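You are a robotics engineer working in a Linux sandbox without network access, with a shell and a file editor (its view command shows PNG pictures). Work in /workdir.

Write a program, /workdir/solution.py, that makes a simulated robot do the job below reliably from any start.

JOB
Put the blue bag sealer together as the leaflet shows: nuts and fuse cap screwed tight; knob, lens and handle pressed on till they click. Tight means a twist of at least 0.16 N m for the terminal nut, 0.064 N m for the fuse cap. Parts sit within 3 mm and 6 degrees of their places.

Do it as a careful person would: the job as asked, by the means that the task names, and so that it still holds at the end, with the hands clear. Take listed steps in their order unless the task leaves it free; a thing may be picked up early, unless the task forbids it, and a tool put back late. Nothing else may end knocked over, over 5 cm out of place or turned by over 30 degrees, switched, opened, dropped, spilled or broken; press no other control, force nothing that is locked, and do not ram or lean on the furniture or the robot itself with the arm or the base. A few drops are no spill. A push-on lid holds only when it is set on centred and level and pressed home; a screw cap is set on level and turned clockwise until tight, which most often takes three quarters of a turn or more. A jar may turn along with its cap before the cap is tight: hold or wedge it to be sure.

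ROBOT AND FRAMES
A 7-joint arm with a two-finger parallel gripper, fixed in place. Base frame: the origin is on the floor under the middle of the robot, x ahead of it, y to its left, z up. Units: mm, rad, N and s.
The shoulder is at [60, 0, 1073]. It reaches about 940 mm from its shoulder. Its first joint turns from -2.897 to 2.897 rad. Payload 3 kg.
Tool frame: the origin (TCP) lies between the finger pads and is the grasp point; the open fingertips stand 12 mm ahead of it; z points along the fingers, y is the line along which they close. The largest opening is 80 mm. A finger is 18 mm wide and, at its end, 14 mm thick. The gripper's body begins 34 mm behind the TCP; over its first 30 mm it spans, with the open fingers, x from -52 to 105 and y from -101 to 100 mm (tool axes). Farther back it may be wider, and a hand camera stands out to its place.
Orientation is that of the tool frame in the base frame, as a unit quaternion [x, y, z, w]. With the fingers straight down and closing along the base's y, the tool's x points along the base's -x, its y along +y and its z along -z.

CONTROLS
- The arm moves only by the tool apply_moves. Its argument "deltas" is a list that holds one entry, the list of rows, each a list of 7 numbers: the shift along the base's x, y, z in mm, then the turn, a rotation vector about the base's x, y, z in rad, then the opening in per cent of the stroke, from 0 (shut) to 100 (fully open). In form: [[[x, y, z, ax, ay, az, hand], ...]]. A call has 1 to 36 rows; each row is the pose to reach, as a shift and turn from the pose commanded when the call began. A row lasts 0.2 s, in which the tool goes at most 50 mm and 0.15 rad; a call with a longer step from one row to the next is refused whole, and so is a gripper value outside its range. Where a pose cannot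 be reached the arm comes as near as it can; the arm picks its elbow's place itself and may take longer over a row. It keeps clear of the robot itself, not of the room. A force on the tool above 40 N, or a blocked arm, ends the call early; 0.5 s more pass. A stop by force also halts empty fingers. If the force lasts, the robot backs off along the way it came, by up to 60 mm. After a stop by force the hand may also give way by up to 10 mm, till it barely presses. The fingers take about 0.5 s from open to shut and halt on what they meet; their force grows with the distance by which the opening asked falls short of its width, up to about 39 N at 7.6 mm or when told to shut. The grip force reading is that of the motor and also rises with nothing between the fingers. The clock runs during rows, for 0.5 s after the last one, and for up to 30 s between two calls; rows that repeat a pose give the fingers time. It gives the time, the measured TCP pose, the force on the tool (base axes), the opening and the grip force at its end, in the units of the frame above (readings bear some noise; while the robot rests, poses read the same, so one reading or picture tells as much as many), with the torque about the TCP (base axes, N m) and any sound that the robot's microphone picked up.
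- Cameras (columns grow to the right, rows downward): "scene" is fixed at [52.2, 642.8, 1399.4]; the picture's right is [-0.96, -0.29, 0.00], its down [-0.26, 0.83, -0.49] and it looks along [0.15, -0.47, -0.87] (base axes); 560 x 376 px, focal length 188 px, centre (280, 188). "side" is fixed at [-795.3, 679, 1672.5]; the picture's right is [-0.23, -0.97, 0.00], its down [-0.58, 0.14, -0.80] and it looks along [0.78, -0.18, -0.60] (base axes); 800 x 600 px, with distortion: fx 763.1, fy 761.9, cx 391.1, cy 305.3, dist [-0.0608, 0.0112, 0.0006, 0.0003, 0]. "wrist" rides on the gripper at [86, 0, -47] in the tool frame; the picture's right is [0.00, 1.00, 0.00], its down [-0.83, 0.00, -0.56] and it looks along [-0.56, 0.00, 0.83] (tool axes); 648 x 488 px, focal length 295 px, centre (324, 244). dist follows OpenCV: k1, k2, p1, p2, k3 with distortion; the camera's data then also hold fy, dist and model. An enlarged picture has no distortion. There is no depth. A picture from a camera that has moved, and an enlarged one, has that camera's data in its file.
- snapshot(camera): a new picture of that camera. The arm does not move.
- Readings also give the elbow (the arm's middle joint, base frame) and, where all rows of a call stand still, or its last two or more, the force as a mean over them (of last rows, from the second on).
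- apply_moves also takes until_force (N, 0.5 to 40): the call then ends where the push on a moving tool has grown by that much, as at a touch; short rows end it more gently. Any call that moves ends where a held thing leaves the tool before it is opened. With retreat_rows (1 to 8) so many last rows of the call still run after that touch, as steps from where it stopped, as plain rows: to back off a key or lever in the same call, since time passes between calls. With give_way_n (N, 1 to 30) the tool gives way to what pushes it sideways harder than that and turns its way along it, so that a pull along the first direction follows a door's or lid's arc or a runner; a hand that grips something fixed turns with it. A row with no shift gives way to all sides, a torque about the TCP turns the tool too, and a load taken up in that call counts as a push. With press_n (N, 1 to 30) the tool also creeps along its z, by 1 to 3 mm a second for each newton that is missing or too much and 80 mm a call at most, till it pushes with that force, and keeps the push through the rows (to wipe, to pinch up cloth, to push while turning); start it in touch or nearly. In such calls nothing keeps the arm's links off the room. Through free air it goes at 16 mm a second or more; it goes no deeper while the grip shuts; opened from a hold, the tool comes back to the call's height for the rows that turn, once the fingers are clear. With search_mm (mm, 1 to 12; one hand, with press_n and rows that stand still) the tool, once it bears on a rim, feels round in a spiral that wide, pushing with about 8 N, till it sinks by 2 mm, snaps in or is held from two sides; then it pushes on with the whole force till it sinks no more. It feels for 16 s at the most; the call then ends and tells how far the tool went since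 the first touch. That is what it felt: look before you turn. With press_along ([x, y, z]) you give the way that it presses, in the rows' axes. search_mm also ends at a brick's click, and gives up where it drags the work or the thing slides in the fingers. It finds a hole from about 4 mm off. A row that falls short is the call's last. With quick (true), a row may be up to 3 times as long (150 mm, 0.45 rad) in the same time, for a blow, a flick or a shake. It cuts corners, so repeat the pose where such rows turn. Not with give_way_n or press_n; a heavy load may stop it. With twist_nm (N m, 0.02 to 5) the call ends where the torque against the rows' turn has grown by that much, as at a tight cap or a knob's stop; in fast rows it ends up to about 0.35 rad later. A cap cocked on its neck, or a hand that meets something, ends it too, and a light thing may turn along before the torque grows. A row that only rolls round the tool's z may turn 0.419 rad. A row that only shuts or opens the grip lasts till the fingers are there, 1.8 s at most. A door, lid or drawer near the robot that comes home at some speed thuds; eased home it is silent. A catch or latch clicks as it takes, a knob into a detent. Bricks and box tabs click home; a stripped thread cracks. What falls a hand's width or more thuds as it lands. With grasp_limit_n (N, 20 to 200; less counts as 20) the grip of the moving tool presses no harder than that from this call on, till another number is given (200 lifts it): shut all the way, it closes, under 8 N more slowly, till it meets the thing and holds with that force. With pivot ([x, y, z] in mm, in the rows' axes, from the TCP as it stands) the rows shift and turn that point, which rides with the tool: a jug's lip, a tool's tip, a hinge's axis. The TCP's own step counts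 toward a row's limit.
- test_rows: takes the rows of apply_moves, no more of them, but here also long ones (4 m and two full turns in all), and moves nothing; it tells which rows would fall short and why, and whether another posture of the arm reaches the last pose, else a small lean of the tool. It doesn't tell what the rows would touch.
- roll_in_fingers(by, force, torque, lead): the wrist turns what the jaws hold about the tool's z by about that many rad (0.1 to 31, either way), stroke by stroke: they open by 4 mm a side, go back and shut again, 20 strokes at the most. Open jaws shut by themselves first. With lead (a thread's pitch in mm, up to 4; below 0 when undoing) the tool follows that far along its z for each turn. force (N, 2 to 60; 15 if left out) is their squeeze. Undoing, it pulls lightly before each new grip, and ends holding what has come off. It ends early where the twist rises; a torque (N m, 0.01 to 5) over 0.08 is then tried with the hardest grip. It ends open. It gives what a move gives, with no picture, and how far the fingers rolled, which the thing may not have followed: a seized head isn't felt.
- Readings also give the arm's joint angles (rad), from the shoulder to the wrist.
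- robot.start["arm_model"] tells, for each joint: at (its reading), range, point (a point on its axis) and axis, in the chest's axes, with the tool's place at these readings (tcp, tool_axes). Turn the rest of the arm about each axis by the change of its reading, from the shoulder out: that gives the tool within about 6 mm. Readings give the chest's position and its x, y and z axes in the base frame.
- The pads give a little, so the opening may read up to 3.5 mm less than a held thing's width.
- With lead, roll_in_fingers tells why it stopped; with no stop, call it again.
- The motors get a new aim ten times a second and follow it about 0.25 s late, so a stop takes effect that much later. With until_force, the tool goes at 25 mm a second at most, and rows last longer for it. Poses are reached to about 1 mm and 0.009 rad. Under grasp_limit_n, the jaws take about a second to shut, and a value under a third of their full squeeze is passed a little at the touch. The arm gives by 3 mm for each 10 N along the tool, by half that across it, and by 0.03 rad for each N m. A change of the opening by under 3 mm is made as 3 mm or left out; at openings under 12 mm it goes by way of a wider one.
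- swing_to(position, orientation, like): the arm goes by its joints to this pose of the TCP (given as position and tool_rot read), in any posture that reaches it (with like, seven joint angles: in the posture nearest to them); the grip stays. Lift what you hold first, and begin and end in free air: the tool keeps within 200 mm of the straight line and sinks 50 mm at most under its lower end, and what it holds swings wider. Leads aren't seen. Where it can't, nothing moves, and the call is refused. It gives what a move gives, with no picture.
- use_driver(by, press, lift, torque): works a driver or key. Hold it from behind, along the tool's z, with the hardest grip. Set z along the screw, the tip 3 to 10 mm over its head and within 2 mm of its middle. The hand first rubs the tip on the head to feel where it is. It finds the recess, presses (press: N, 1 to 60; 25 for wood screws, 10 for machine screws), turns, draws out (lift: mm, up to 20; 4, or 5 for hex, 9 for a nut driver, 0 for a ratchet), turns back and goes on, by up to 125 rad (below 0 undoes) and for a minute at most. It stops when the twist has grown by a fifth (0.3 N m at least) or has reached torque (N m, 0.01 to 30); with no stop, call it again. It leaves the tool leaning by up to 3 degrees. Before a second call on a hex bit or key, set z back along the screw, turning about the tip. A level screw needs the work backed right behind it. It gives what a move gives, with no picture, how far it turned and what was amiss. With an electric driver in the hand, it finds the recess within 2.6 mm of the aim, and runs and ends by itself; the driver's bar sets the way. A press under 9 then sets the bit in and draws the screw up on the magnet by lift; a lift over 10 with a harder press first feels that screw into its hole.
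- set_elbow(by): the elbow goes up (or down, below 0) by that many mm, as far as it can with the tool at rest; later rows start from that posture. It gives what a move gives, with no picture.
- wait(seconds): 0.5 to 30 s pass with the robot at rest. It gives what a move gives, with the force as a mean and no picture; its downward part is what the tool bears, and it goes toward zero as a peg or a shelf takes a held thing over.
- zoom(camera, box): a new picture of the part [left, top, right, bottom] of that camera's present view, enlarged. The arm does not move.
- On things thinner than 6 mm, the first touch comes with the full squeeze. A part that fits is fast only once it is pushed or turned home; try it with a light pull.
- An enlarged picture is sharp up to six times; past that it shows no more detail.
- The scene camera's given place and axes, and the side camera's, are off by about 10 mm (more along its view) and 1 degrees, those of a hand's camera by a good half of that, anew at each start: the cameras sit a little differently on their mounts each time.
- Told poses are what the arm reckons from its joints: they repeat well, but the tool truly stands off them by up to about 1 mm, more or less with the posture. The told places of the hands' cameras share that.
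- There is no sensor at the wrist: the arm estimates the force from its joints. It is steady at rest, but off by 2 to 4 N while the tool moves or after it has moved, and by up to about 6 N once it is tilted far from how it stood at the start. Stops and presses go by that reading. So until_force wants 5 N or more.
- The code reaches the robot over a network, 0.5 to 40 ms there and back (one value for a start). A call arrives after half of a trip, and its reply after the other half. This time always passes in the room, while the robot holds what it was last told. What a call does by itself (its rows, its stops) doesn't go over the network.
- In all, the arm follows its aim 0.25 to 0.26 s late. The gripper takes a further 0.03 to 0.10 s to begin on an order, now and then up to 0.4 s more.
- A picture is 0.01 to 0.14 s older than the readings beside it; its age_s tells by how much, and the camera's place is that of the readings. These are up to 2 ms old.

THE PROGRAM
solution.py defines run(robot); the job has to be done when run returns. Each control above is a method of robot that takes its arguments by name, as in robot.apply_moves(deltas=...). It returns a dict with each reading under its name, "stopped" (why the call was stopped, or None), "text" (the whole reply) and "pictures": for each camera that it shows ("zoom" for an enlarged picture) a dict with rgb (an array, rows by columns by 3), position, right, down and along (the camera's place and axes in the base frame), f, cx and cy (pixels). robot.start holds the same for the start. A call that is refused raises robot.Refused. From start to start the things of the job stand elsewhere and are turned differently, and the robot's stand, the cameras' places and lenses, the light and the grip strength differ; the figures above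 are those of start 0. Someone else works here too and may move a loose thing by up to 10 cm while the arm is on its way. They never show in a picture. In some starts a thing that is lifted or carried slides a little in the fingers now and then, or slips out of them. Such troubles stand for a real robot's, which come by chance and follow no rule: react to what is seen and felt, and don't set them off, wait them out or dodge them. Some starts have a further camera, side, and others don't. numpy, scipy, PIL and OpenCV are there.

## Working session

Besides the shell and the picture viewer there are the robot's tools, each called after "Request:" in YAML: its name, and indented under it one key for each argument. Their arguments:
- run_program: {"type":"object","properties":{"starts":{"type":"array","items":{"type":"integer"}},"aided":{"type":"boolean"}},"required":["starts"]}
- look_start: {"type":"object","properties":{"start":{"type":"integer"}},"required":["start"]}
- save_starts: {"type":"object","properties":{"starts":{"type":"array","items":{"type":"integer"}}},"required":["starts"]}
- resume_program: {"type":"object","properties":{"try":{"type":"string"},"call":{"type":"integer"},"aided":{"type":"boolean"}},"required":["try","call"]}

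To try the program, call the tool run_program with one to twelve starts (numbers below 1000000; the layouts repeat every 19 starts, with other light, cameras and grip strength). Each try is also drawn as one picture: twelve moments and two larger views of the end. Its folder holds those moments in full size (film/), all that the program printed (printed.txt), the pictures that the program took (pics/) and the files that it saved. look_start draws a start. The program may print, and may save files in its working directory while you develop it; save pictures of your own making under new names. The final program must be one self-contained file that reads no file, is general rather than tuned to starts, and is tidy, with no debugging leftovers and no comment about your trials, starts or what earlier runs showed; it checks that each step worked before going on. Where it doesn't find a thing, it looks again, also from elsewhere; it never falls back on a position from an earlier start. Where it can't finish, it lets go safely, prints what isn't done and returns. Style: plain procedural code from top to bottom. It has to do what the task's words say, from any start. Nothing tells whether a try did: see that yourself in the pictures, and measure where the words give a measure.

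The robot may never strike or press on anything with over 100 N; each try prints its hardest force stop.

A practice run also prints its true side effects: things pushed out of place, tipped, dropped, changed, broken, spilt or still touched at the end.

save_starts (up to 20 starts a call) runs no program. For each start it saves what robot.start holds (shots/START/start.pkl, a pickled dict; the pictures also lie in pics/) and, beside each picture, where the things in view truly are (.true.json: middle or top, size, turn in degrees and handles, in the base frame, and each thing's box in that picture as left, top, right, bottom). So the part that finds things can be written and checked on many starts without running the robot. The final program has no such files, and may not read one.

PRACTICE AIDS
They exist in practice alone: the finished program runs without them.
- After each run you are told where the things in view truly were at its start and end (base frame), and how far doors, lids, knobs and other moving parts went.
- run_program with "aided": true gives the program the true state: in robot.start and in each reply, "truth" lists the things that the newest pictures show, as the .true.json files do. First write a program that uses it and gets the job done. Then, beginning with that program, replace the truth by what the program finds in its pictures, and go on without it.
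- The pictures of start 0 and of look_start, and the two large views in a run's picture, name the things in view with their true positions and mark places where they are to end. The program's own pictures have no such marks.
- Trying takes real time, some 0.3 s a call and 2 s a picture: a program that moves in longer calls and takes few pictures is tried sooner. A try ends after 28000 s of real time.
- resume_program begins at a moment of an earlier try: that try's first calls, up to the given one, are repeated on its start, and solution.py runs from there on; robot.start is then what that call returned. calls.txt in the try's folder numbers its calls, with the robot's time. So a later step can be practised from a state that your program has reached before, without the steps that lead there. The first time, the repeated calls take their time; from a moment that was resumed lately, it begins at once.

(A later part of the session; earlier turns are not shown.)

```bash
cd /workdir && cat src/40*.py src/45*.py src/50*.py
```

```text
# ---------------------------------------------------------------- moving the arm
# "job" is a dict with the robot, its last reading, the opening it was last told, and what is known so far.

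SHOULDER = np.array([60.0, 0.0, 1073.0])
FINGERTIP = 12.0
TRAVEL_HEIGHT = 160.0
TOUCH = 8.0


class Trouble(Exception):
    """A step did not work out."""


def hand_pose(place, heading, pitch=0.0):
    """Fingers down, with the camera looking along the heading; pitch turns the camera's view downward."""
    return level_pose(place, heading) @ pose(turn=(0, np.pi + pitch, 0))


def shifted(T, shift):
    return pose(shift) @ T


def raised(T, height):
    return shifted(T, (0, 0, height))


def tilt_of(T):
    """The angle between a thing's upright and the vertical."""
    return np.arccos(np.clip(T[2, 2], -1, 1))


def heading_of(T):
    return np.arctan2(-T[0, 1], T[1, 1])


def azimuth_of(place):
    return np.arctan2(place[1] - SHOULDER[1], place[0] - SHOULDER[0])


def wrist_angle(T):
    """The hand's heading against the arm's, counted from the middle of the last joint's range."""
    return wrap(heading_of(T) - azimuth_of(T[:3, 3]) - np.pi / 4)


def within_reach(T):
    outward = T[:3, 3] - SHOULDER
    wrist = outward - 207 * T[:3, 2] - 88 * unit(outward - T[:3, 2] * (outward @ T[:3, 2]))
    return 215 < np.linalg.norm(wrist) < 708 and abs(wrist_angle(T)) < 2.75


def tool_pose(job):
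    T = pose(job["reading"]["position"])
    T[:3, :3] = Rotation.from_quat(job["reading"]["tool_rot"]).as_matrix()
    return T


def path_between(start, end, pace, turn_pace, wound=0.0):
    """Poses from start to end, turning the way round that the wrist can go.
    Wound is by how many whole turns the wrist's angle at the start differs from what the pose tells."""
    shift = end[:3, 3] - start[:3, 3]
    spin = wrist_angle(end) - wrist_angle(start) - 2 * np.pi * wound + wrap(azimuth_of(end[:3, 3]) - azimuth_of(start[:3, 3]))
    lean = turn_of(inverse(start) @ level_pose((0, 0, 0), -spin) @ end)
    count = max(1, int(np.ceil(max(np.linalg.norm(shift) / pace, np.hypot(spin, np.linalg.norm(lean)) / turn_pace))))
    poses = []
    for share in np.arange(1, count + 1) / count:
        T = level_pose((0, 0, 0), share * spin) @ start @ pose(turn=share * lean)
        T[:3, 3] = start[:3, 3] + share * shift
        poses.append(T)
    return poses


def command(job, control, **arguments):
    job["reading"] = getattr(job["robot"], control)(**arguments)
    return job["reading"]


def follow(job, poses, **options):
    """Goes through the poses, one to a row. Returns whether it got through without a stop."""
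    while poses:
        here, rows = tool_pose(job), []
        step = poses[0] @ inverse(here)
        if np.linalg.norm(poses[0][:3, 3] - here[:3, 3]) > 49 or np.linalg.norm(turn_of(step)) > 0.149:
            return False
        for T in poses[:36]:
            turn = turn_of(T @ inverse(here))
            if np.linalg.norm(turn) > 2.8:
                break
            rows.append([float(value) for value in (*(T[:3, 3] - here[:3, 3]), *turn, job["opening"])])
        if command(job, "apply_moves", deltas=[rows], **options)["stopped"]:
            return False
        poses = poses[len(rows):]
    return True


def move(job, *targets, pace=40.0, turn_pace=0.12, **options):
    """Goes through the target poses at the pace (mm a row). Returns whether it got there without a stop."""
    poses, start = [], tool_pose(job)
    wound = np.round((-job["reading"]["joint angles"][6] - np.pi / 4 - wrist_angle(start)) / (2 * np.pi))
    for target in targets:
        poses += path_between(start, target, pace, turn_pace, wound) + [target]
        start, wound = target, 0
    return follow(job, poses, **options)


def stay(job, rows, **options):
    return command(job, "apply_moves", deltas=[[[0.0] * 6 + [job["opening"]]] * rows], **options)


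def set_opening(job, width, **options):
    """Opens or shuts the fingers to the width in mm; returns the width they come to."""
    job["opening"] = float(np.clip(100 * width / STROKE, 0, 100))
    return stay(job, 2, **options)["width"]


def at_height(job, T, height):
    """The pose straight above or below T, that far over the counter."""
    return raised(T, job["case"][2, 3] + height - T[2, 3])


def travel(job, target):
    """Goes to the target: straight if it is close by, else up, over everything on the counter, and down."""
    here = tool_pose(job)
    if np.linalg.norm(target[:2, 3] - here[:2, 3]) < 15 and np.linalg.norm(turn_of(inverse(here) @ target)) < 0.15:
        return move(job, target)
    stops = [at_height(job, T, TRAVEL_HEIGHT) for T in (here, target)]
    return move(job, *[stop for stop, T in zip(stops, (here, target)) if stop[2, 3] > T[2, 3] + 1], target)


# ---------------------------------------------------------------- the hand camera

def told_camera(picture):
    T = pose(picture["position"])
    T[:3, :3] = Rotation.from_matrix(np.c_[picture["right"], picture["down"], picture["along"]]).as_matrix()
    return T


def take_view(job):
    """A picture from the hand camera, with all that is needed to measure in it."""
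    picture = job["robot"].snapshot(camera="wrist")["pictures"]["wrist"]
    tool = told_camera(picture) @ inverse(job["told_mount"])
    view = {"rgb": picture["rgb"], "tones": tones_of(picture["rgb"]), "colours": colours_of(picture["rgb"]),
            "f": picture["f"], "centre": np.array([picture["cx"], picture["cy"]]) - 0.5,
            "tool": tool, "screens": [(finger_shape(job["reading"]["width"]), tool)]}
    set_mount([view], job["mount"])
    return view


def set_mount(views, mount):
    for view in views:
        view["camera"] = view["tool"] @ mount
        view["free"] = free_of_fingers(view)


def viewpoint(job, target, heading, pitch, distance):
    """The hand's pose from which the camera looks straight at the target."""
    T = hand_pose((0, 0, 0), heading, pitch)
    camera = T @ job["mount"]
    return shifted(T, target - camera[:3, 3] - distance * camera[:3, 2])


# ---------------------------------------------------------------- keeping clear of things

MARGIN = 10.0
RIM = 13.0


def obstacles(job, part):
    """Points on everything, other than the part, that the hand has to keep clear of."""
    others = [("case", job["case"])] + [(thing["name"], thing["pose"]) for thing in job["things"]
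                                        if thing is not part and thing["pose"] is not None]
    return np.vstack([job["backdrop"], *job["bumps"]] + [apply(T, BODIES[name]) for name, T in others])


def around(points, place, radius):
    return points[np.hypot(*(points[:, :2] - place[:2]).T) < radius]


def hand_blocks(opening):
    """The fingertips, fingers, body and camera: how far each spans in x and in y to either side, and its front in z."""
    return [(-9, 9, opening / 2, opening / 2 + 14, FINGERTIP), (-11, 11, opening / 2 + 4, opening / 2 + 28, -8),
            (-35, 35, -101, 101, -34), (-52, 105, -45, 45, -34)]


def clearance(hand, opening, points):
    """The least gap between the points and the hand as it comes in to that pose."""
    x, y, z = apply(inverse(hand), points).T
    return min(np.max([back - x, x - ahead, inner - np.abs(y), np.abs(y) - outer, z - front], axis=0).min(initial=99.0)
               for back, ahead, inner, outer, front in hand_blocks(opening))


def lowest_point(hand, opening):
    """The height of the hand's lowest corner."""
    return min(apply(hand, grid_of((back, ahead), (-outer, outer), [front]))[:, 2].min()
               for back, ahead, _, outer, front in hand_blocks(opening))


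def clear_height(job, hand, opening, points):
    """The pose at which the hand, on its way straight up from there, is clear of everything."""
    points = around(points, hand[:3, 3], 230)
    hand = raised(hand, max(0.0, job["case"][2, 3] + RIM + MARGIN - lowest_point(hand, opening)))
    for _ in range(40):
        gap = clearance(hand, opening, points)
        if gap > MARGIN - 0.5:
            break
        hand = raised(hand, max(2.0, MARGIN - gap))
    return hand


def clear_with_load(job, part, hand, points):
    """The lowest pose straight above or below the hand's at which it and the held part are clear of everything."""
    frame = level_pose((*hand[:2, 3], 0), heading_of(hand))
    load = apply(inverse(frame) @ hand @ job["held"], BODIES[part["name"]][::5])
    local = apply(inverse(frame), around(points, hand[:3, 3], 260))
    below = ((local[:, :2] > load[:, :2].min(axis=0) - MARGIN) & (local[:, :2] < load[:, :2].max(axis=0) + MARGIN)).all(axis=1)
    ground = local[below, 2].max(initial=job["case"][2, 3] + RIM)
    return clear_height(job, raised(hand, ground + MARGIN - load[:, 2].min()), job["width"], points)


def transport(job, part, target):
    """Takes the held part to over the target, slowly and no higher than it takes to clear what is in the way."""
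    here, points = tool_pose(job), obstacles(job, part)
    route = [here]
    if part["name"] in LONG and abs(wrist_angle(target) - wrist_angle(here)) > 1.6:
        route += path_between(here, shifted(target, here[:3, 3] - target[:3, 3]), 12, 0.06)
    route += path_between(route[-1], target, 12, 0.06)
    needed = np.array([clear_with_load(job, part, T, points)[2, 3] for T in route])
    needed[[0, -1]] = np.maximum(needed[[0, -1]], (here[2, 3], target[2, 3]))
    heights = np.minimum(np.maximum.accumulate(needed), np.maximum.accumulate(needed[::-1])[::-1])
    poses = [here]
    for T, before, height, after in zip(route, np.r_[heights[0], heights], heights, np.r_[heights[1:], heights[-1]]):
        poses += path_between(poses[-1], raised(T, max(before, height, after) - T[2, 3]), 13, 0.07)
    return follow(job, poses[1:] + poses[-1:])


# ---------------------------------------------------------------- surveying the counter

SURE = 0.42

# Spots in the case's frame to look at, each with the hand's turn and pitch and the camera's distance.
OVERVIEW = [(340, -80, 0.0, 0.3, 270), (280, -70, 0.9, 0.1, 290), (90, 40, 1.5, 0.3, 330), (60, -80, -0.7, 0.2, 290),
            (-20, -70, 0.0, 0.0, 290), (-150, 10, 1.5, 0.3, 330), (-370, -70, 1.0, 0.25, 290), (-320, -70, 0.0, 0.2, 290)]

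# Where in the case's frame things are looked for first, how high they lie, and how far they may be turned.
COUNTER = ((-620, -280), (600, 180))
STRIP_TRAY = (((-560, -240), (-170, 120)), 12, 0.3)
FRONT = (((-250, -240), (250, -50)), 0, 0.5)
KNOB_TRAY = (((140, -240), (520, 120)), 3, np.pi)
HOMES = {"bar": STRIP_TRAY, "element": STRIP_TRAY, "cover": STRIP_TRAY, "rail": STRIP_TRAY, "arm": FRONT,
         "nut": KNOB_TRAY, "stand": KNOB_TRAY, "fuse": KNOB_TRAY, "cap": KNOB_TRAY, "knob": KNOB_TRAY,
         "lens": KNOB_TRAY, "handle": KNOB_TRAY, "pin": (KNOB_TRAY[0], 18, 0.5), "tray": (KNOB_TRAY[0], 0, 0.5)}


def named(job, name):
    return next(thing for thing in job["things"] if thing["name"] == name)


def find_case(job):
    """Sweeps the camera round the robot until it sees the case; returns the views taken."""
    first = azimuth_of(tool_pose(job)[:3, 3])
    way = 0.35 if first < 0.45 else -0.35
    views, points = [], np.zeros((0, 3))
    for step in (0, 1, 2, 3, 4, 1.5, -1, -2, -3):
        azimuth = np.clip(first + step * way, -2.5, 2.5)
        move(job, hand_pose(SHOULDER + (380 * np.cos(azimuth), 380 * np.sin(azimuth), -30), azimuth))
        views.append(take_view(job))
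        if len(views) < 2:
            continue
        job["mount"] = mount_by_fingers(views, job["told_mount"])
        set_mount(views, job["mount"])
        points = np.vstack([points, matched_points(*views[-2:])])
        height = counter_height(points)
        if height is None:
            continue
        frame = level_pose((*SHOULDER[:2], height), azimuth - np.pi / 2)
        T, sure = find("case", views[-3:], frame, ((-600, 200), (600, 900)), np.pi / 2)
        if sure > 0.55:
            job["case"] = T
            return views
    raise Trouble("the sealer's case is not in sight")


def look_at(job, x, y, turn, pitch, distance):
    """A view of a spot in the case's frame, from the front turned by that much."""
    target, heading = apply(job["case"], (x, y, 0)), yaw_of(job["case"]) + np.pi / 2 + turn
    for extra in (0.0, 0.15, 0.3, -0.15, -0.3):
        T = viewpoint(job, target, heading, pitch + extra, distance)
        if within_reach(T):
            break
    travel(job, T)
    return take_view(job)


def look_over_counter(job, spots):
    """Takes views of the spots, beginning at the nearer end of their row."""
    here = apply(inverse(job["case"]), tool_pose(job)[:3, 3])
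    if abs(spots[0][0] - here[0]) > abs(spots[-1][0] - here[0]):
        spots = spots[::-1]
    return [look_at(job, *spot) for spot in spots]


def spot_thing(job, thing, views, area, heights, turn_range):
    """Looks for a thing in the views, within the area and at the heights given; returns whether it shows."""
    doubts = [(place, 0.12) for place in thing["missed"]]
    doubts += [(other["pose"][:3, 3], 1.0) for other in job["things"] if other is not thing
               and other["pose"] is not None and other["name"] == thing["name"]]
    found = [find(thing["name"], views, raised(job["case"], height), area, turn_range, doubts) for height in heights]
    T, sure = max(found, key=lambda candidate: candidate[1])
    thing["pose"] = T if sure > SURE else None
    return sure > SURE


def spot_loose_things(job, views):
    """Looks for everything that is not fitted yet where it usually lies; the fuse stands in its stand."""
    loose = [thing for thing in job["things"] if not thing["done"]]
    for thing in loose:
        thing["pose"] = None
    for thing in loose:
        area, height, turn_range = HOMES[thing["name"]]
        if thing["name"] == "fuse" and len(thing["missed"]) < 2 and named(job, "stand")["pose"] is not None:
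            thing["pose"] = named(job, "stand")["pose"].copy()
        else:
            spot_thing(job, thing, views, area, [height], turn_range)


def survey(job):
    """Finds the case, settles the camera's mount and the counter's height, and finds the loose parts."""
    high_views = find_case(job)
    views = look_over_counter(job, OVERVIEW)
    matches = counter_matches(views, job["case"], np.array([-600, -240]), (560, 80))
    if len(matches) > 40:
        job["mount"], job["case"][2, 3] = mount_by_counter(views, matches, job["mount"], job["case"][2, 3])
    set_mount(views + high_views, job["mount"])
    job["case"], _ = pin_down("case", job["case"], facing(views, job["case"], 3), (6, 6, 0), 0.02)
    marks = [matched_points(a, b) for a, b in zip(high_views + views, (high_views + views)[1:])]
    job["backdrop"] = apply(job["case"], backdrop_points(apply(inverse(job["case"]), np.vstack(marks))))
    job["overview"] = views
    spot_loose_things(job, views)


def fitted_shapes(job):
    return [(SHAPES[part["name"]], part["pose"]) for part in job["parts"] if part["done"]]


def set_case(job, T):
    """Gives the case, and the parts that are fitted to it, a new pose."""
    for part in job["parts"]:
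        if part["done"]:
            part["pose"] = T @ inverse(job["case"]) @ part["pose"]
    job["case"] = T


def see_case(job, view, others=()):
    """Corrects the pose of the case, which slides easily; returns whether it shows in the view."""
    shape, screens = SHAPES["case"], fitted_shapes(job) + list(others)
    turns = np.outer(np.linspace(-0.06, 0.06, 13), (0, 0, 1))
    T, share = fit_near_or_far(shape, job["case"], scan(shape, job["case"], [view], (12, 12, 0), 1.5, turns, screens),
                               view, (1, 1, 0.5, 0.0005, 0.0005, 0.003), screens)
    if share > 0.44:
        set_case(job, T)
    return share > 0.44


def look_for_case(job):
    """Finds the case again after it has been moved."""
    for turn in (0.0, 0.5):
        views = look_over_counter(job, [(60, -40, turn - 0.6, 0.2, 320), (-40, -40, turn + 0.3, 0.1, 320)])
        T, sure = find("case", views, job["case"], ((-330, -250), (330, 250)), np.pi / 2)
        if sure > 0.4:
            set_case(job, T)
            return
    raise Trouble("the sealer's case is not in sight")


def look_again(job):
    """Takes the views of the first survey once more, beginning at the nearer end of their row."""
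    views, here = [], tool_pose(job)[:3, 3]
    first, last = (np.linalg.norm(job["overview"][end]["tool"][:3, 3] - here) for end in (0, -1))
    for before in job["overview"][::1 if first < last else -1]:
        travel(job, before["tool"])
        views.append(take_view(job))
    return views


def look_for(job, part):
    """Looks all over the counter for a part that is not where it was thought to be."""
    job["opening"] = 100.0
    for turn in (0.0, -0.5):
        views = look_over_counter(job, [(x, y, own + turn, *rest) for x, y, own, *rest in OVERVIEW]) if turn else look_again(job)
        if not see_case(job, facing(views, job["case"], 1)[0]):
            look_for_case(job)
        spot_loose_things(job, views)
        heights = sorted({HOMES[part["name"]][1], 10 if part["name"] == "pin" else 2, DECK + 4})
        if part["pose"] is not None or spot_thing(job, part, views, COUNTER, heights, np.pi):
            return
    raise Trouble(f"the {part['label']} is not in sight")
```

```bash
cd /workdir && cat src/60*.py src/70*.py src/80*.py
```

```text
# ---------------------------------------------------------------- fetching a part

# How each part is gripped: its width there, the TCP's place in its frame, and how far that may shift along the part.
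GRIPS = {
    "bar": (22, (30, 0, 8.5), 90), "element": (6, (80, 0, 6.5), 90), "cover": (28.4, (30, 0, 10), 80),
    "rail": (13, (30, 0, 16.5), 70), "nut": (23, (0, 0, 15.5), 0), "fuse": (6.2, (0, 0, 32), 0),
    "cap": (23.3, (0, 0, 22), 0), "knob": (25, (0, 0, 15), 0), "lens": (17, (0, 0, 15), 0),
    "arm": (36, (25, 0, 31), 50), "pin": (16, (0, -3, 3), 0), "handle": (46, (0, 0, 17), 0),
}
ROOM = 10.0
BEARER_X = 47.0


def pinches(name):
    """The places to pinch a part: a cost, the upright hand's pose in the part's frame, and the width there."""
    width, place, reach = GRIPS[name]
    if not PERIODS[name]:
        return [(0.8 * abs(aside), hand_pose(place, heading) @ pose((aside, 0, 0)), width)
                for heading in np.arange(24) * np.pi / 12 for aside in (0, -3, 3)]
    if name == "pin":
        return [(0, hand_pose(place, np.pi / 2), width), (8, hand_pose(place, -np.pi / 2), width)]
    if name == "handle":
        return [(5 * (quarter % 2), hand_pose(place, quarter * np.pi / 2), 72 if quarter % 2 else width) for quarter in range(4)]
    return [(0.05 * abs(along - place[0]) + 5 * (name == "arm" and flip > 0)
             + 15 * (place[2] < FINGERTIP and abs(abs(along) - BEARER_X) < 16),
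             level_pose((0, 0, 0), flip) @ hand_pose((along, 0, place[2]), np.pi), width)
            for along in np.arange(-reach, reach + 1, 10) for flip in (0, np.pi)]


def grip_choices(job, part):
    """The ways to grip the part, the cheapest first: a cost, the hand's pose in the part's frame, the same without
    the roll that the part takes on as the fingers shut, and the width."""
    width, place, _ = GRIPS[part["name"]]
    overlap = min(FACES[part["name"]][1], 35) + 8 * (part["name"] == "pin") + FINGERTIP - place[2]
    variants = [(25 * abs(lean) + 35 * abs(roll) + 1.5 * lift, pose((0, 0, -lift), (0, lean, 0)), pose(turn=(roll, 0, 0)))
                for lean, roll, lift in grid_of((0, -0.08, -0.16, -0.24, 0.12, 0.24), (0, -0.15, 0.15, -0.3, 0.3), (0, 2.5, 5, 7.5))
                if lift + abs(roll) * width / 2 < overlap - 3]
    usual, choices = yaw_of(job["case"]) + np.pi / 2 + 0.4, []
    for cost, grip, width in pinches(part["name"]):
        cost += 1.5 * abs(wrap(heading_of(part["pose"] @ grip) - usual))
        choices += [(cost + extra, grip @ leant @ rolled, grip @ leant, width) for extra, leant, rolled in variants]
    return sorted(choices, key=lambda choice: choice[0])


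def seat_for(job, part, held):
    """The part's seat, turned in the way that suits the hand best among those that fit."""
    seat = job["case"] @ part["seat"]
    period = PERIODS[part["name"]]
    turn = wrap(yaw_of(job["case"]) + part["heading"] - heading_of(seat @ inverse(held)))
    return seat @ pose(turn=(0, 0, period * np.round(turn / period) if period else turn))


def crowding(job, hand, width, points):
    """The cost of the hand coming close to things; it is high where it would touch them."""
    opening = min(STROKE, width + ROOM)
    gap = clearance(hand, opening, points)
    return 2 * max(0.0, 3 - gap) + 40 * (gap < 0.3) + 100 * (lowest_point(hand, opening) < job["case"][2, 3] + 0.3)


def choose_grip(job, part):
    """The best way to grip the part, with room for the hand both where the part lies and at its seat."""
    points, best = obstacles(job, part), (np.inf,)
    here, there = (around(points, T[:3, 3], 220) for T in (part["pose"], job["case"] @ part["seat"]))
    for cost, grip, square, width in grip_choices(job, part):
        if cost > best[0]:
            break
        hand = part["pose"] @ grip
        seated = raised(seat_for(job, part, inverse(square)) @ square, stop_distance(part, inverse(square)) + 0.5)
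        if within_reach(hand) and within_reach(seated):
            cost += crowding(job, hand, width, here)
            cost += 20 * (cost < best[0] and clearance(seated, width + 6, there) < -1.2)
            best = min(best, (cost, grip, square, width), key=lambda choice: choice[0])
    if len(best) == 1:
        raise Trouble(f"the {part['label']} is out of reach")
    return best[1:]


def screens_for(job, part):
    """The shapes that may hide some of the part."""
    stand = named(job, "stand")["pose"]
    screens = [(SHAPES["case"], job["case"])] + fitted_shapes(job)
    return screens + ([(SHAPES["stand"], stand)] if part["name"] == "fuse" and stand is not None else [])


def look_closely(job, part, views):
    """Takes one more view of a loose part and corrects its pose; returns whether it is still there."""
    views.append(take_view(job))
    T, sure = pin_down(part["name"], part["pose"], views, (6, 6, 2), screens=screens_for(job, part))
    _, still = pin_down(part["name"], T, views[-1:], (0, 0, 0), 0.0, screens_for(job, part))
    there = min(sure, still) > 0.8 * SURE
    if not there:
        part["missed"].append(part["pose"][:3, 3])
    part["pose"] = T if there else None
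    return there


def feel_way(job, target, pace):
    """Goes to the target until the hand touches something; returns how far short of it the hand stays."""
    for _ in range(2):
        move(job, target, pace=pace, until_force=TOUCH)
        short = np.linalg.norm(tool_pose(job)[:3, 3] - target[:3, 3])
        if short < 1.5:
            break
    return short


def let_go(job):
    set_opening(job, job["reading"]["width"] + 8)
    move(job, raised(tool_pose(job), 45), pace=10)
    set_opening(job, STROKE)
    job["held"] = None


def holding(job):
    return job["held"] is not None and job["reading"]["width"] > job["width"] - 2.5


def put_back(job, part):
    """Sets the part down where it was taken from, if it is still in the fingers, and lets go."""
    if holding(job) and transport(job, part, job["taken_at"]):
        feel_way(job, job["taken_at"], 3)
    part["pose"] = tool_pose(job) @ job["held"] if holding(job) else None
    let_go(job)


def look_from_above(job, part, hand, height, views):
    """Looks at the part with the open hand upright, that far over its pose; returns whether the part is there."""
    above = hand_pose(hand[:3, 3] + height * UP, heading_of(hand))
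    above = above if within_reach(above) else raised(hand, height)
    job["opening"] = 100.0
    travel(job, clear_height(job, above, STROKE, obstacles(job, None)))
    return look_closely(job, part, views)


def grip_part(job, part):
    """Looks at the part on the way down and takes hold of it. Returns whether it is in the fingers."""
    views = []
    if not look_from_above(job, part, part["pose"] @ choose_grip(job, part)[0], 135, views):
        return False
    grip, square, width = choose_grip(job, part)
    if not look_from_above(job, part, part["pose"] @ grip, 45, views):
        return False
    hand, opening = part["pose"] @ grip, min(STROKE, width + ROOM)
    job["opening"] = 100 * opening / STROKE
    move(job, clear_height(job, raised(hand, 28), opening, obstacles(job, None)), pace=8)
    if feel_way(job, hand, 5) > 3.5:
        job["bumps"].append(apply(tool_pose(job), grid_of((-6, 6), (-opening / 2 - 7, opening / 2 + 7), [FINGERTIP])))
    elif width - 4.5 < set_opening(job, 0, grasp_limit_n=200) < width + 2:
        job["held"], job["width"], job["taken_at"] = inverse(square), job["reading"]["width"], tool_pose(job)
        job["held"][[0, 2], 3] += (inverse(tool_pose(job)) @ hand)[[0, 2], 3]
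        return True
    let_go(job)
    return False


def see_held(job, part, view):
    """Corrects where the part sits in the fingers, in which it may have slid; returns whether it shows there."""
    shape, start, screens = SHAPES[part["name"]], view["tool"] @ job["held"], screens_for(job, part)
    closing = np.abs(job["held"][1, :3]) > 0.7
    freedom = np.r_[np.where(closing, 0.3, 1.0), np.where(closing, 0.02, 0.004)]
    if not PERIODS[part["name"]]:
        freedom = np.array([1, 1, 0.5, 0.005, 0.005, 0])
    tilts = np.outer(np.linspace(-0.24, 0.24, 17), (0, 1, 0))
    slid = scan(shape, start, [view], (9, 0, 9), 1.0, tilts, screens, view["tool"])
    T, share = fit_near_or_far(shape, start, slid, view, freedom, screens, 0.8)
    if share > 0.35:
        job["held"] = inverse(view["tool"]) @ T
    return share > 0.35 and holding(job)


# ---------------------------------------------------------------- fitting a part

FORWARD = np.array([0.0, -1.0, 0.0])

# The side that each part comes from, its distance from its seat where it is lined up, and how near it has to come
# to where the hand stops to have found its way in.
APPROACHES = {
    "bar": (UP, 24, 3), "element": (UP, 17, 2.5), "nut": (UP, 14, 8.5), "cover": (UP, 13, 3),
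    "rail": (UP, 16, 2), "fuse": (UP, 22, 4.5), "cap": (UP, 29, 5.5), "knob": (UP, 15, 6.5),
    "lens": (UP, 14, 6.5), "arm": (UP, 45, 3.5), "pin": (FORWARD, 61, 2), "handle": (UP, 14, 4.5),
}

# How low over a strip's seat the fingertips can go; the strip settles the rest of the way when it is let go.
FLOORS = {"bar": 0.8, "element": 1.0, "cover": 0.0, "rail": 10.6}

# Threads: their pitch and the twist that they are turned to, a little over the one asked for.
THREADS = {"nut": (1.0, 0.19), "cap": (1.5, 0.085)}
CLICKING = ("knob", "lens", "handle")


def stop_distance(part, held):
    """How far from its seat the held part is where the hand stops."""
    return max(-0.5, FLOORS.get(part["name"], -np.inf) - apply(inverse(held), FINGERTIP * UP)[2])


def hand_for(job, part, offset):
    """The hand's pose that has the held part at the offset from its seat (in the case's axes)."""
    return shifted(seat_for(job, part, job["held"]), job["case"][:3, :3] @ offset) @ inverse(job["held"])


def off_seat(job, part, T):
    """How far a pose of the part is from its seat, in the case's axes."""
    return apply(inverse(job["case"] @ part["seat"]), T[:3, 3])


def see_work(job, part):
    """Looks at the held part and at the case; returns whether each of them shows."""
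    view = take_view(job)
    held = see_held(job, part, view)
    in_hand = [(SHAPES[part["name"]], view["tool"] @ job["held"])]
    case = see_case(job, view, in_hand)
    if part["name"] == "handle" and case:
        arm = named(job, "arm")
        arm["pose"], _ = fit(SHAPES["arm"], arm["pose"], [view], (0.3, 1, 0.3, 0.001, 0.001, 0.007), screens=in_hand)
    return held, case


def seat_shift(job, part):
    """How far the tab for the handle stands off its place, since the arm has some play on its pin."""
    if part["name"] != "handle":
        return np.zeros(3)
    return off_seat(job, part, named(job, "arm")["pose"] @ pose((TAB_X, 0, 0))) * (1, 1, 0)


def line_up(job, part, offset):
    """Brings the held part, by sight, to the offset from its seat. Returns whether it is still held."""
    for _ in range(4):
        move(job, hand_for(job, part, offset + seat_shift(job, part)), pace=10, until_force=2 * TOUCH)
        if not see_work(job, part)[0]:
            return False
        error = inverse(tool_pose(job)) @ hand_for(job, part, offset + seat_shift(job, part))
        if np.linalg.norm(error[:3, 3]) < 0.8 and np.linalg.norm(turn_of(error)) < 0.008:
            break
    return True


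def carry(job, part):
    """Lifts the gripped part and carries it to above its seat. Returns whether it is still held."""
    move(job, clear_with_load(job, part, tool_pose(job), obstacles(job, part)), pace=6)
    if not see_held(job, part, take_view(job)):
        return False
    side, hover, _ = APPROACHES[part["name"]]
    for _ in range(3):
        if not transport(job, part, hand_for(job, part, side * hover)):
            return False
        held, case = see_work(job, part)
        if case or not held:
            return held
        look_for_case(job)
    raise Trouble("the sealer's case does not show clearly")


def set_on(job, part):
    """Lines the held part up and feels it into its place. Returns whether it went in."""
    side, hover, inside = APPROACHES[part["name"]]
    across = np.array([(1, 0, 0), np.cross(side, (1, 0, 0))])
    for dither in np.array([(0, 0), (0, 0), (0, 0.8), (0, -0.8), (0.8, 0), (-0.8, 0)]) @ across:
        if not line_up(job, part, side * hover + dither):
            return False
        stop = stop_distance(part, job["held"])
        feel_way(job, hand_for(job, part, side * stop + dither + seat_shift(job, part)), 2.5)
        see_held(job, part, take_view(job))
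        if not holding(job) or off_seat(job, part, tool_pose(job) @ job["held"]) @ side < stop + inside:
            return holding(job)
    move(job, hand_for(job, part, side * hover), pace=10)
    return False


def see_at_seat(job, part):
    """Looks for the part on or just over its seat. Returns how far it is from sitting right, in mm."""
    view, shape = take_view(job), SHAPES[part["name"]]
    if not see_case(job, view, [(shape, job["case"] @ part["seat"])]):
        return None
    seat, screens = job["case"] @ part["seat"], screens_for(job, part)
    tilts = np.outer(np.linspace(-0.12, 0.12, 13), (0, 1, 0))
    perched = scan(shape, raised(seat, 8), [view], (6, 6, 10), 1.5, tilts, screens)
    T, share = fit_near_or_far(shape, seat, perched, view, (2, 2, 2, 0.01, 0.02, 0.02 * bool(PERIODS[part["name"]])), screens)
    part["pose"] = T if share > 0.5 else None
    points = outline(shape, np.full(3, 1e3), 9)[0]
    return np.linalg.norm(apply(T, points) - apply(seat, points), axis=1).max() if share > 0.5 else np.inf


def wring(job, part):
    """Gives the part two last strokes with a hard grip, which end with the fingers slipping on it."""
    start = hand_pose(tool_pose(job)[:3, 3], yaw_of(job["case"]) + np.pi / 2 + 0.9)
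    for _ in range(2):
        move(job, start)
        set_opening(job, 0, grasp_limit_n=38)
        stay(job, 3)
        move(job, start @ pose(turn=(0, 0, 1.5)), turn_pace=0.1)
        set_opening(job, GRIPS[part["name"]][0] + ROOM, grasp_limit_n=200)


def screw_tight(job, part):
    """Turns the part down its thread. Returns whether it is down and has stood the twist twice."""
    pitch, twist = THREADS[part["name"]]
    wrung = False
    for _ in range(7):
        rolled = command(job, "roll_in_fingers", by=3.0 if wrung else 5 * np.pi, force=20, torque=twist, lead=pitch)
        job["opening"] = 100 * rolled["width"] / STROKE
        move(job, hand_pose(tool_pose(job)[:3, 3], yaw_of(job["case"]) + np.pi / 2 + 0.3))
        if see_at_seat(job, part) is None or part["pose"] is None or not on_its_post(job, part):
            return False
        height = max(0.0, off_seat(job, part, part["pose"])[2])
        place = apply(job["case"] @ part["seat"], np.add(GRIPS[part["name"]][1], height * UP))
        move(job, hand_pose(place, heading_of(tool_pose(job))), pace=3, until_force=TOUCH)
        if height < 1.2 and (rolled["stopped"] or wrung):
            wring(job, part)
            if wrung:
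                return True
            wrung = True
    return False


def push_till_click(job, forces):
    """Pushes down with each of the forces in turn; returns whether a click was heard."""
    start = tool_pose(job)
    for force in forces:
        move(job, raised(tool_pose(job), -3 - 0.3 * force), pace=0.6, until_force=force)
        clicked = any(word in job["reading"]["text"] for word in ("snap", "click"))
        move(job, start, pace=3)
        if clicked:
            return True
    return False


def press_home(job, part):
    """Presses the part on, first in the fingers and then with their tips. Returns whether it clicked."""
    top = apply(tool_pose(job) @ job["held"], (0, 0, FACES[part["name"]][1]))
    clicked = push_till_click(job, (16, 25))
    if not clicked:
        let_go(job)
        set_opening(job, 0)
        feel_way(job, hand_pose(top + (FINGERTIP - 3) * UP, heading_of(tool_pose(job))), 3)
        clicked = push_till_click(job, (25, 34))
    elif part["name"] == "handle":
        for _ in range(2):
            see_work(job, part)
            move(job, hand_for(job, part, 0.5 * UP), pace=1, until_force=TOUCH)
    return clicked


def inspect(job, part):
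    """Looks down at the part's seat with open fingers; returns whether the part sits there."""
    for _ in range(2):
        heading = yaw_of(job["case"]) + part["heading"]
        travel(job, hand_pose(apply(job["case"] @ part["seat"], GRIPS[part["name"]][1]) + 50 * UP, heading))
        gap = see_at_seat(job, part)
        if gap is not None:
            return gap < 2.6
        look_for_case(job)
    raise Trouble("the sealer's case does not show clearly")


def on_its_post(job, part):
    """Whether a part that is screwed or pressed on stands where only that is left to do."""
    x, y, z = off_seat(job, part, part["pose"]) - seat_shift(job, part)
    return part["name"] in (*THREADS, *CLICKING) and np.hypot(x, y) < 3 and z < APPROACHES[part["name"]][2] + 0.5


def fit_part(job, part):
    """Fetches the part and fits it, trying again when it is lost or does not sit right."""
    fast, job["bumps"] = part["name"] not in (*THREADS, *CLICKING), []
    for _ in range(8):
        if part["pose"] is None:
            look_for(job, part)
        if not grip_part(job, part):
            continue
        if not (on_its_post(job, part) or carry(job, part) and set_on(job, part)):
            put_back(job, part)
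            continue
        if not fast and tool_pose(job)[2, 2] < -0.998:
            fast = screw_tight(job, part) if part["name"] in THREADS else press_home(job, part)
        let_go(job)
        if inspect(job, part) and fast:
            part["done"] = True
            return
    raise Trouble(f"the {part['label']} does not sit right")


# ---------------------------------------------------------------- the job

ALONG, ACROSS = np.pi, np.pi / 2

# The leaflet's steps: the part, its name in words, its seat in the case's frame and the hand's heading there.
STEPS = [
    ("bar", "insulating bar", (STRIP_X, STRIP_Y, DECK), ALONG),
    ("element", "heating element", (STRIP_X, STRIP_Y, DECK + 8), ALONG),
    ("nut", "terminal nut by the hinge", (STUD_X[0], STRIP_Y, DECK + 9), ACROSS),
    ("nut", "terminal nut at the free end", (STUD_X[1], STRIP_Y, DECK + 9), ACROSS),
    ("cover", "strip cover", (STRIP_X, STRIP_Y, DECK + 1), ALONG),
    ("rail", "back clamp rail", (STRIP_X, RAIL_Y[0] + 0.5, DECK), ALONG),
    ("rail", "front clamp rail", (STRIP_X, RAIL_Y[1] - 0.5, DECK), ALONG),
    ("fuse", "fuse", (FUSE_X, CONTROL_Y, DECK), ACROSS),
    ("cap", "fuse cap", (FUSE_X, CONTROL_Y, DECK + 8.5), ACROSS),
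    ("knob", "timer knob", (TIMER_X, CONTROL_Y, DECK + 2), ACROSS),
    ("lens", "lamp lens", (LAMP_X, CONTROL_Y, DECK + 1.5), ACROSS),
    ("arm", "pressure arm", (0, STRIP_Y, HINGE_Z - 25), ALONG),
    ("pin", "hinge pin", (HINGE_X, STRIP_Y - 30.2, HINGE_Z), ACROSS),
    ("handle", "handle", (TAB_X, STRIP_Y, HINGE_Z + 10), ALONG),
]


def new_job(robot):
    job = {"robot": robot, "reading": robot.start, "opening": 100.0, "case": None, "held": None, "bumps": []}
    job["mount"] = job["told_mount"] = inverse(tool_pose(job)) @ told_camera(robot.start["pictures"]["wrist"])
    job["parts"] = [{"name": name, "label": label, "seat": pose(seat), "heading": heading}
                    for name, label, seat, heading in STEPS]
    job["things"] = [{"name": "stand"}, {"name": "tray"}] + job["parts"]
    for thing in job["things"]:
        thing.update(pose=None, done=False, missed=[])
    return job


def clear_away(job):
    """Puts back what is still held and lifts the hand clear."""
    if job["held"] is not None:
        put_back(job, next(part for part in job["parts"] if not part["done"]))
    if job["case"] is not None:
        move(job, at_height(job, tool_pose(job), TRAVEL_HEIGHT + 60))


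def run(robot):
    job = new_job(robot)
    try:
        survey(job)
        for part in job["parts"]:
            fit_part(job, part)
    except (Trouble, robot.Refused) as trouble:
        print(f"Stopped: {trouble}.")
    clear_away(job)
    missing = [part["label"] for part in job["parts"] if not part["done"]]
    print("Not fitted: " + ", ".join(missing) + "." if missing else "The sealer is put together.")
```

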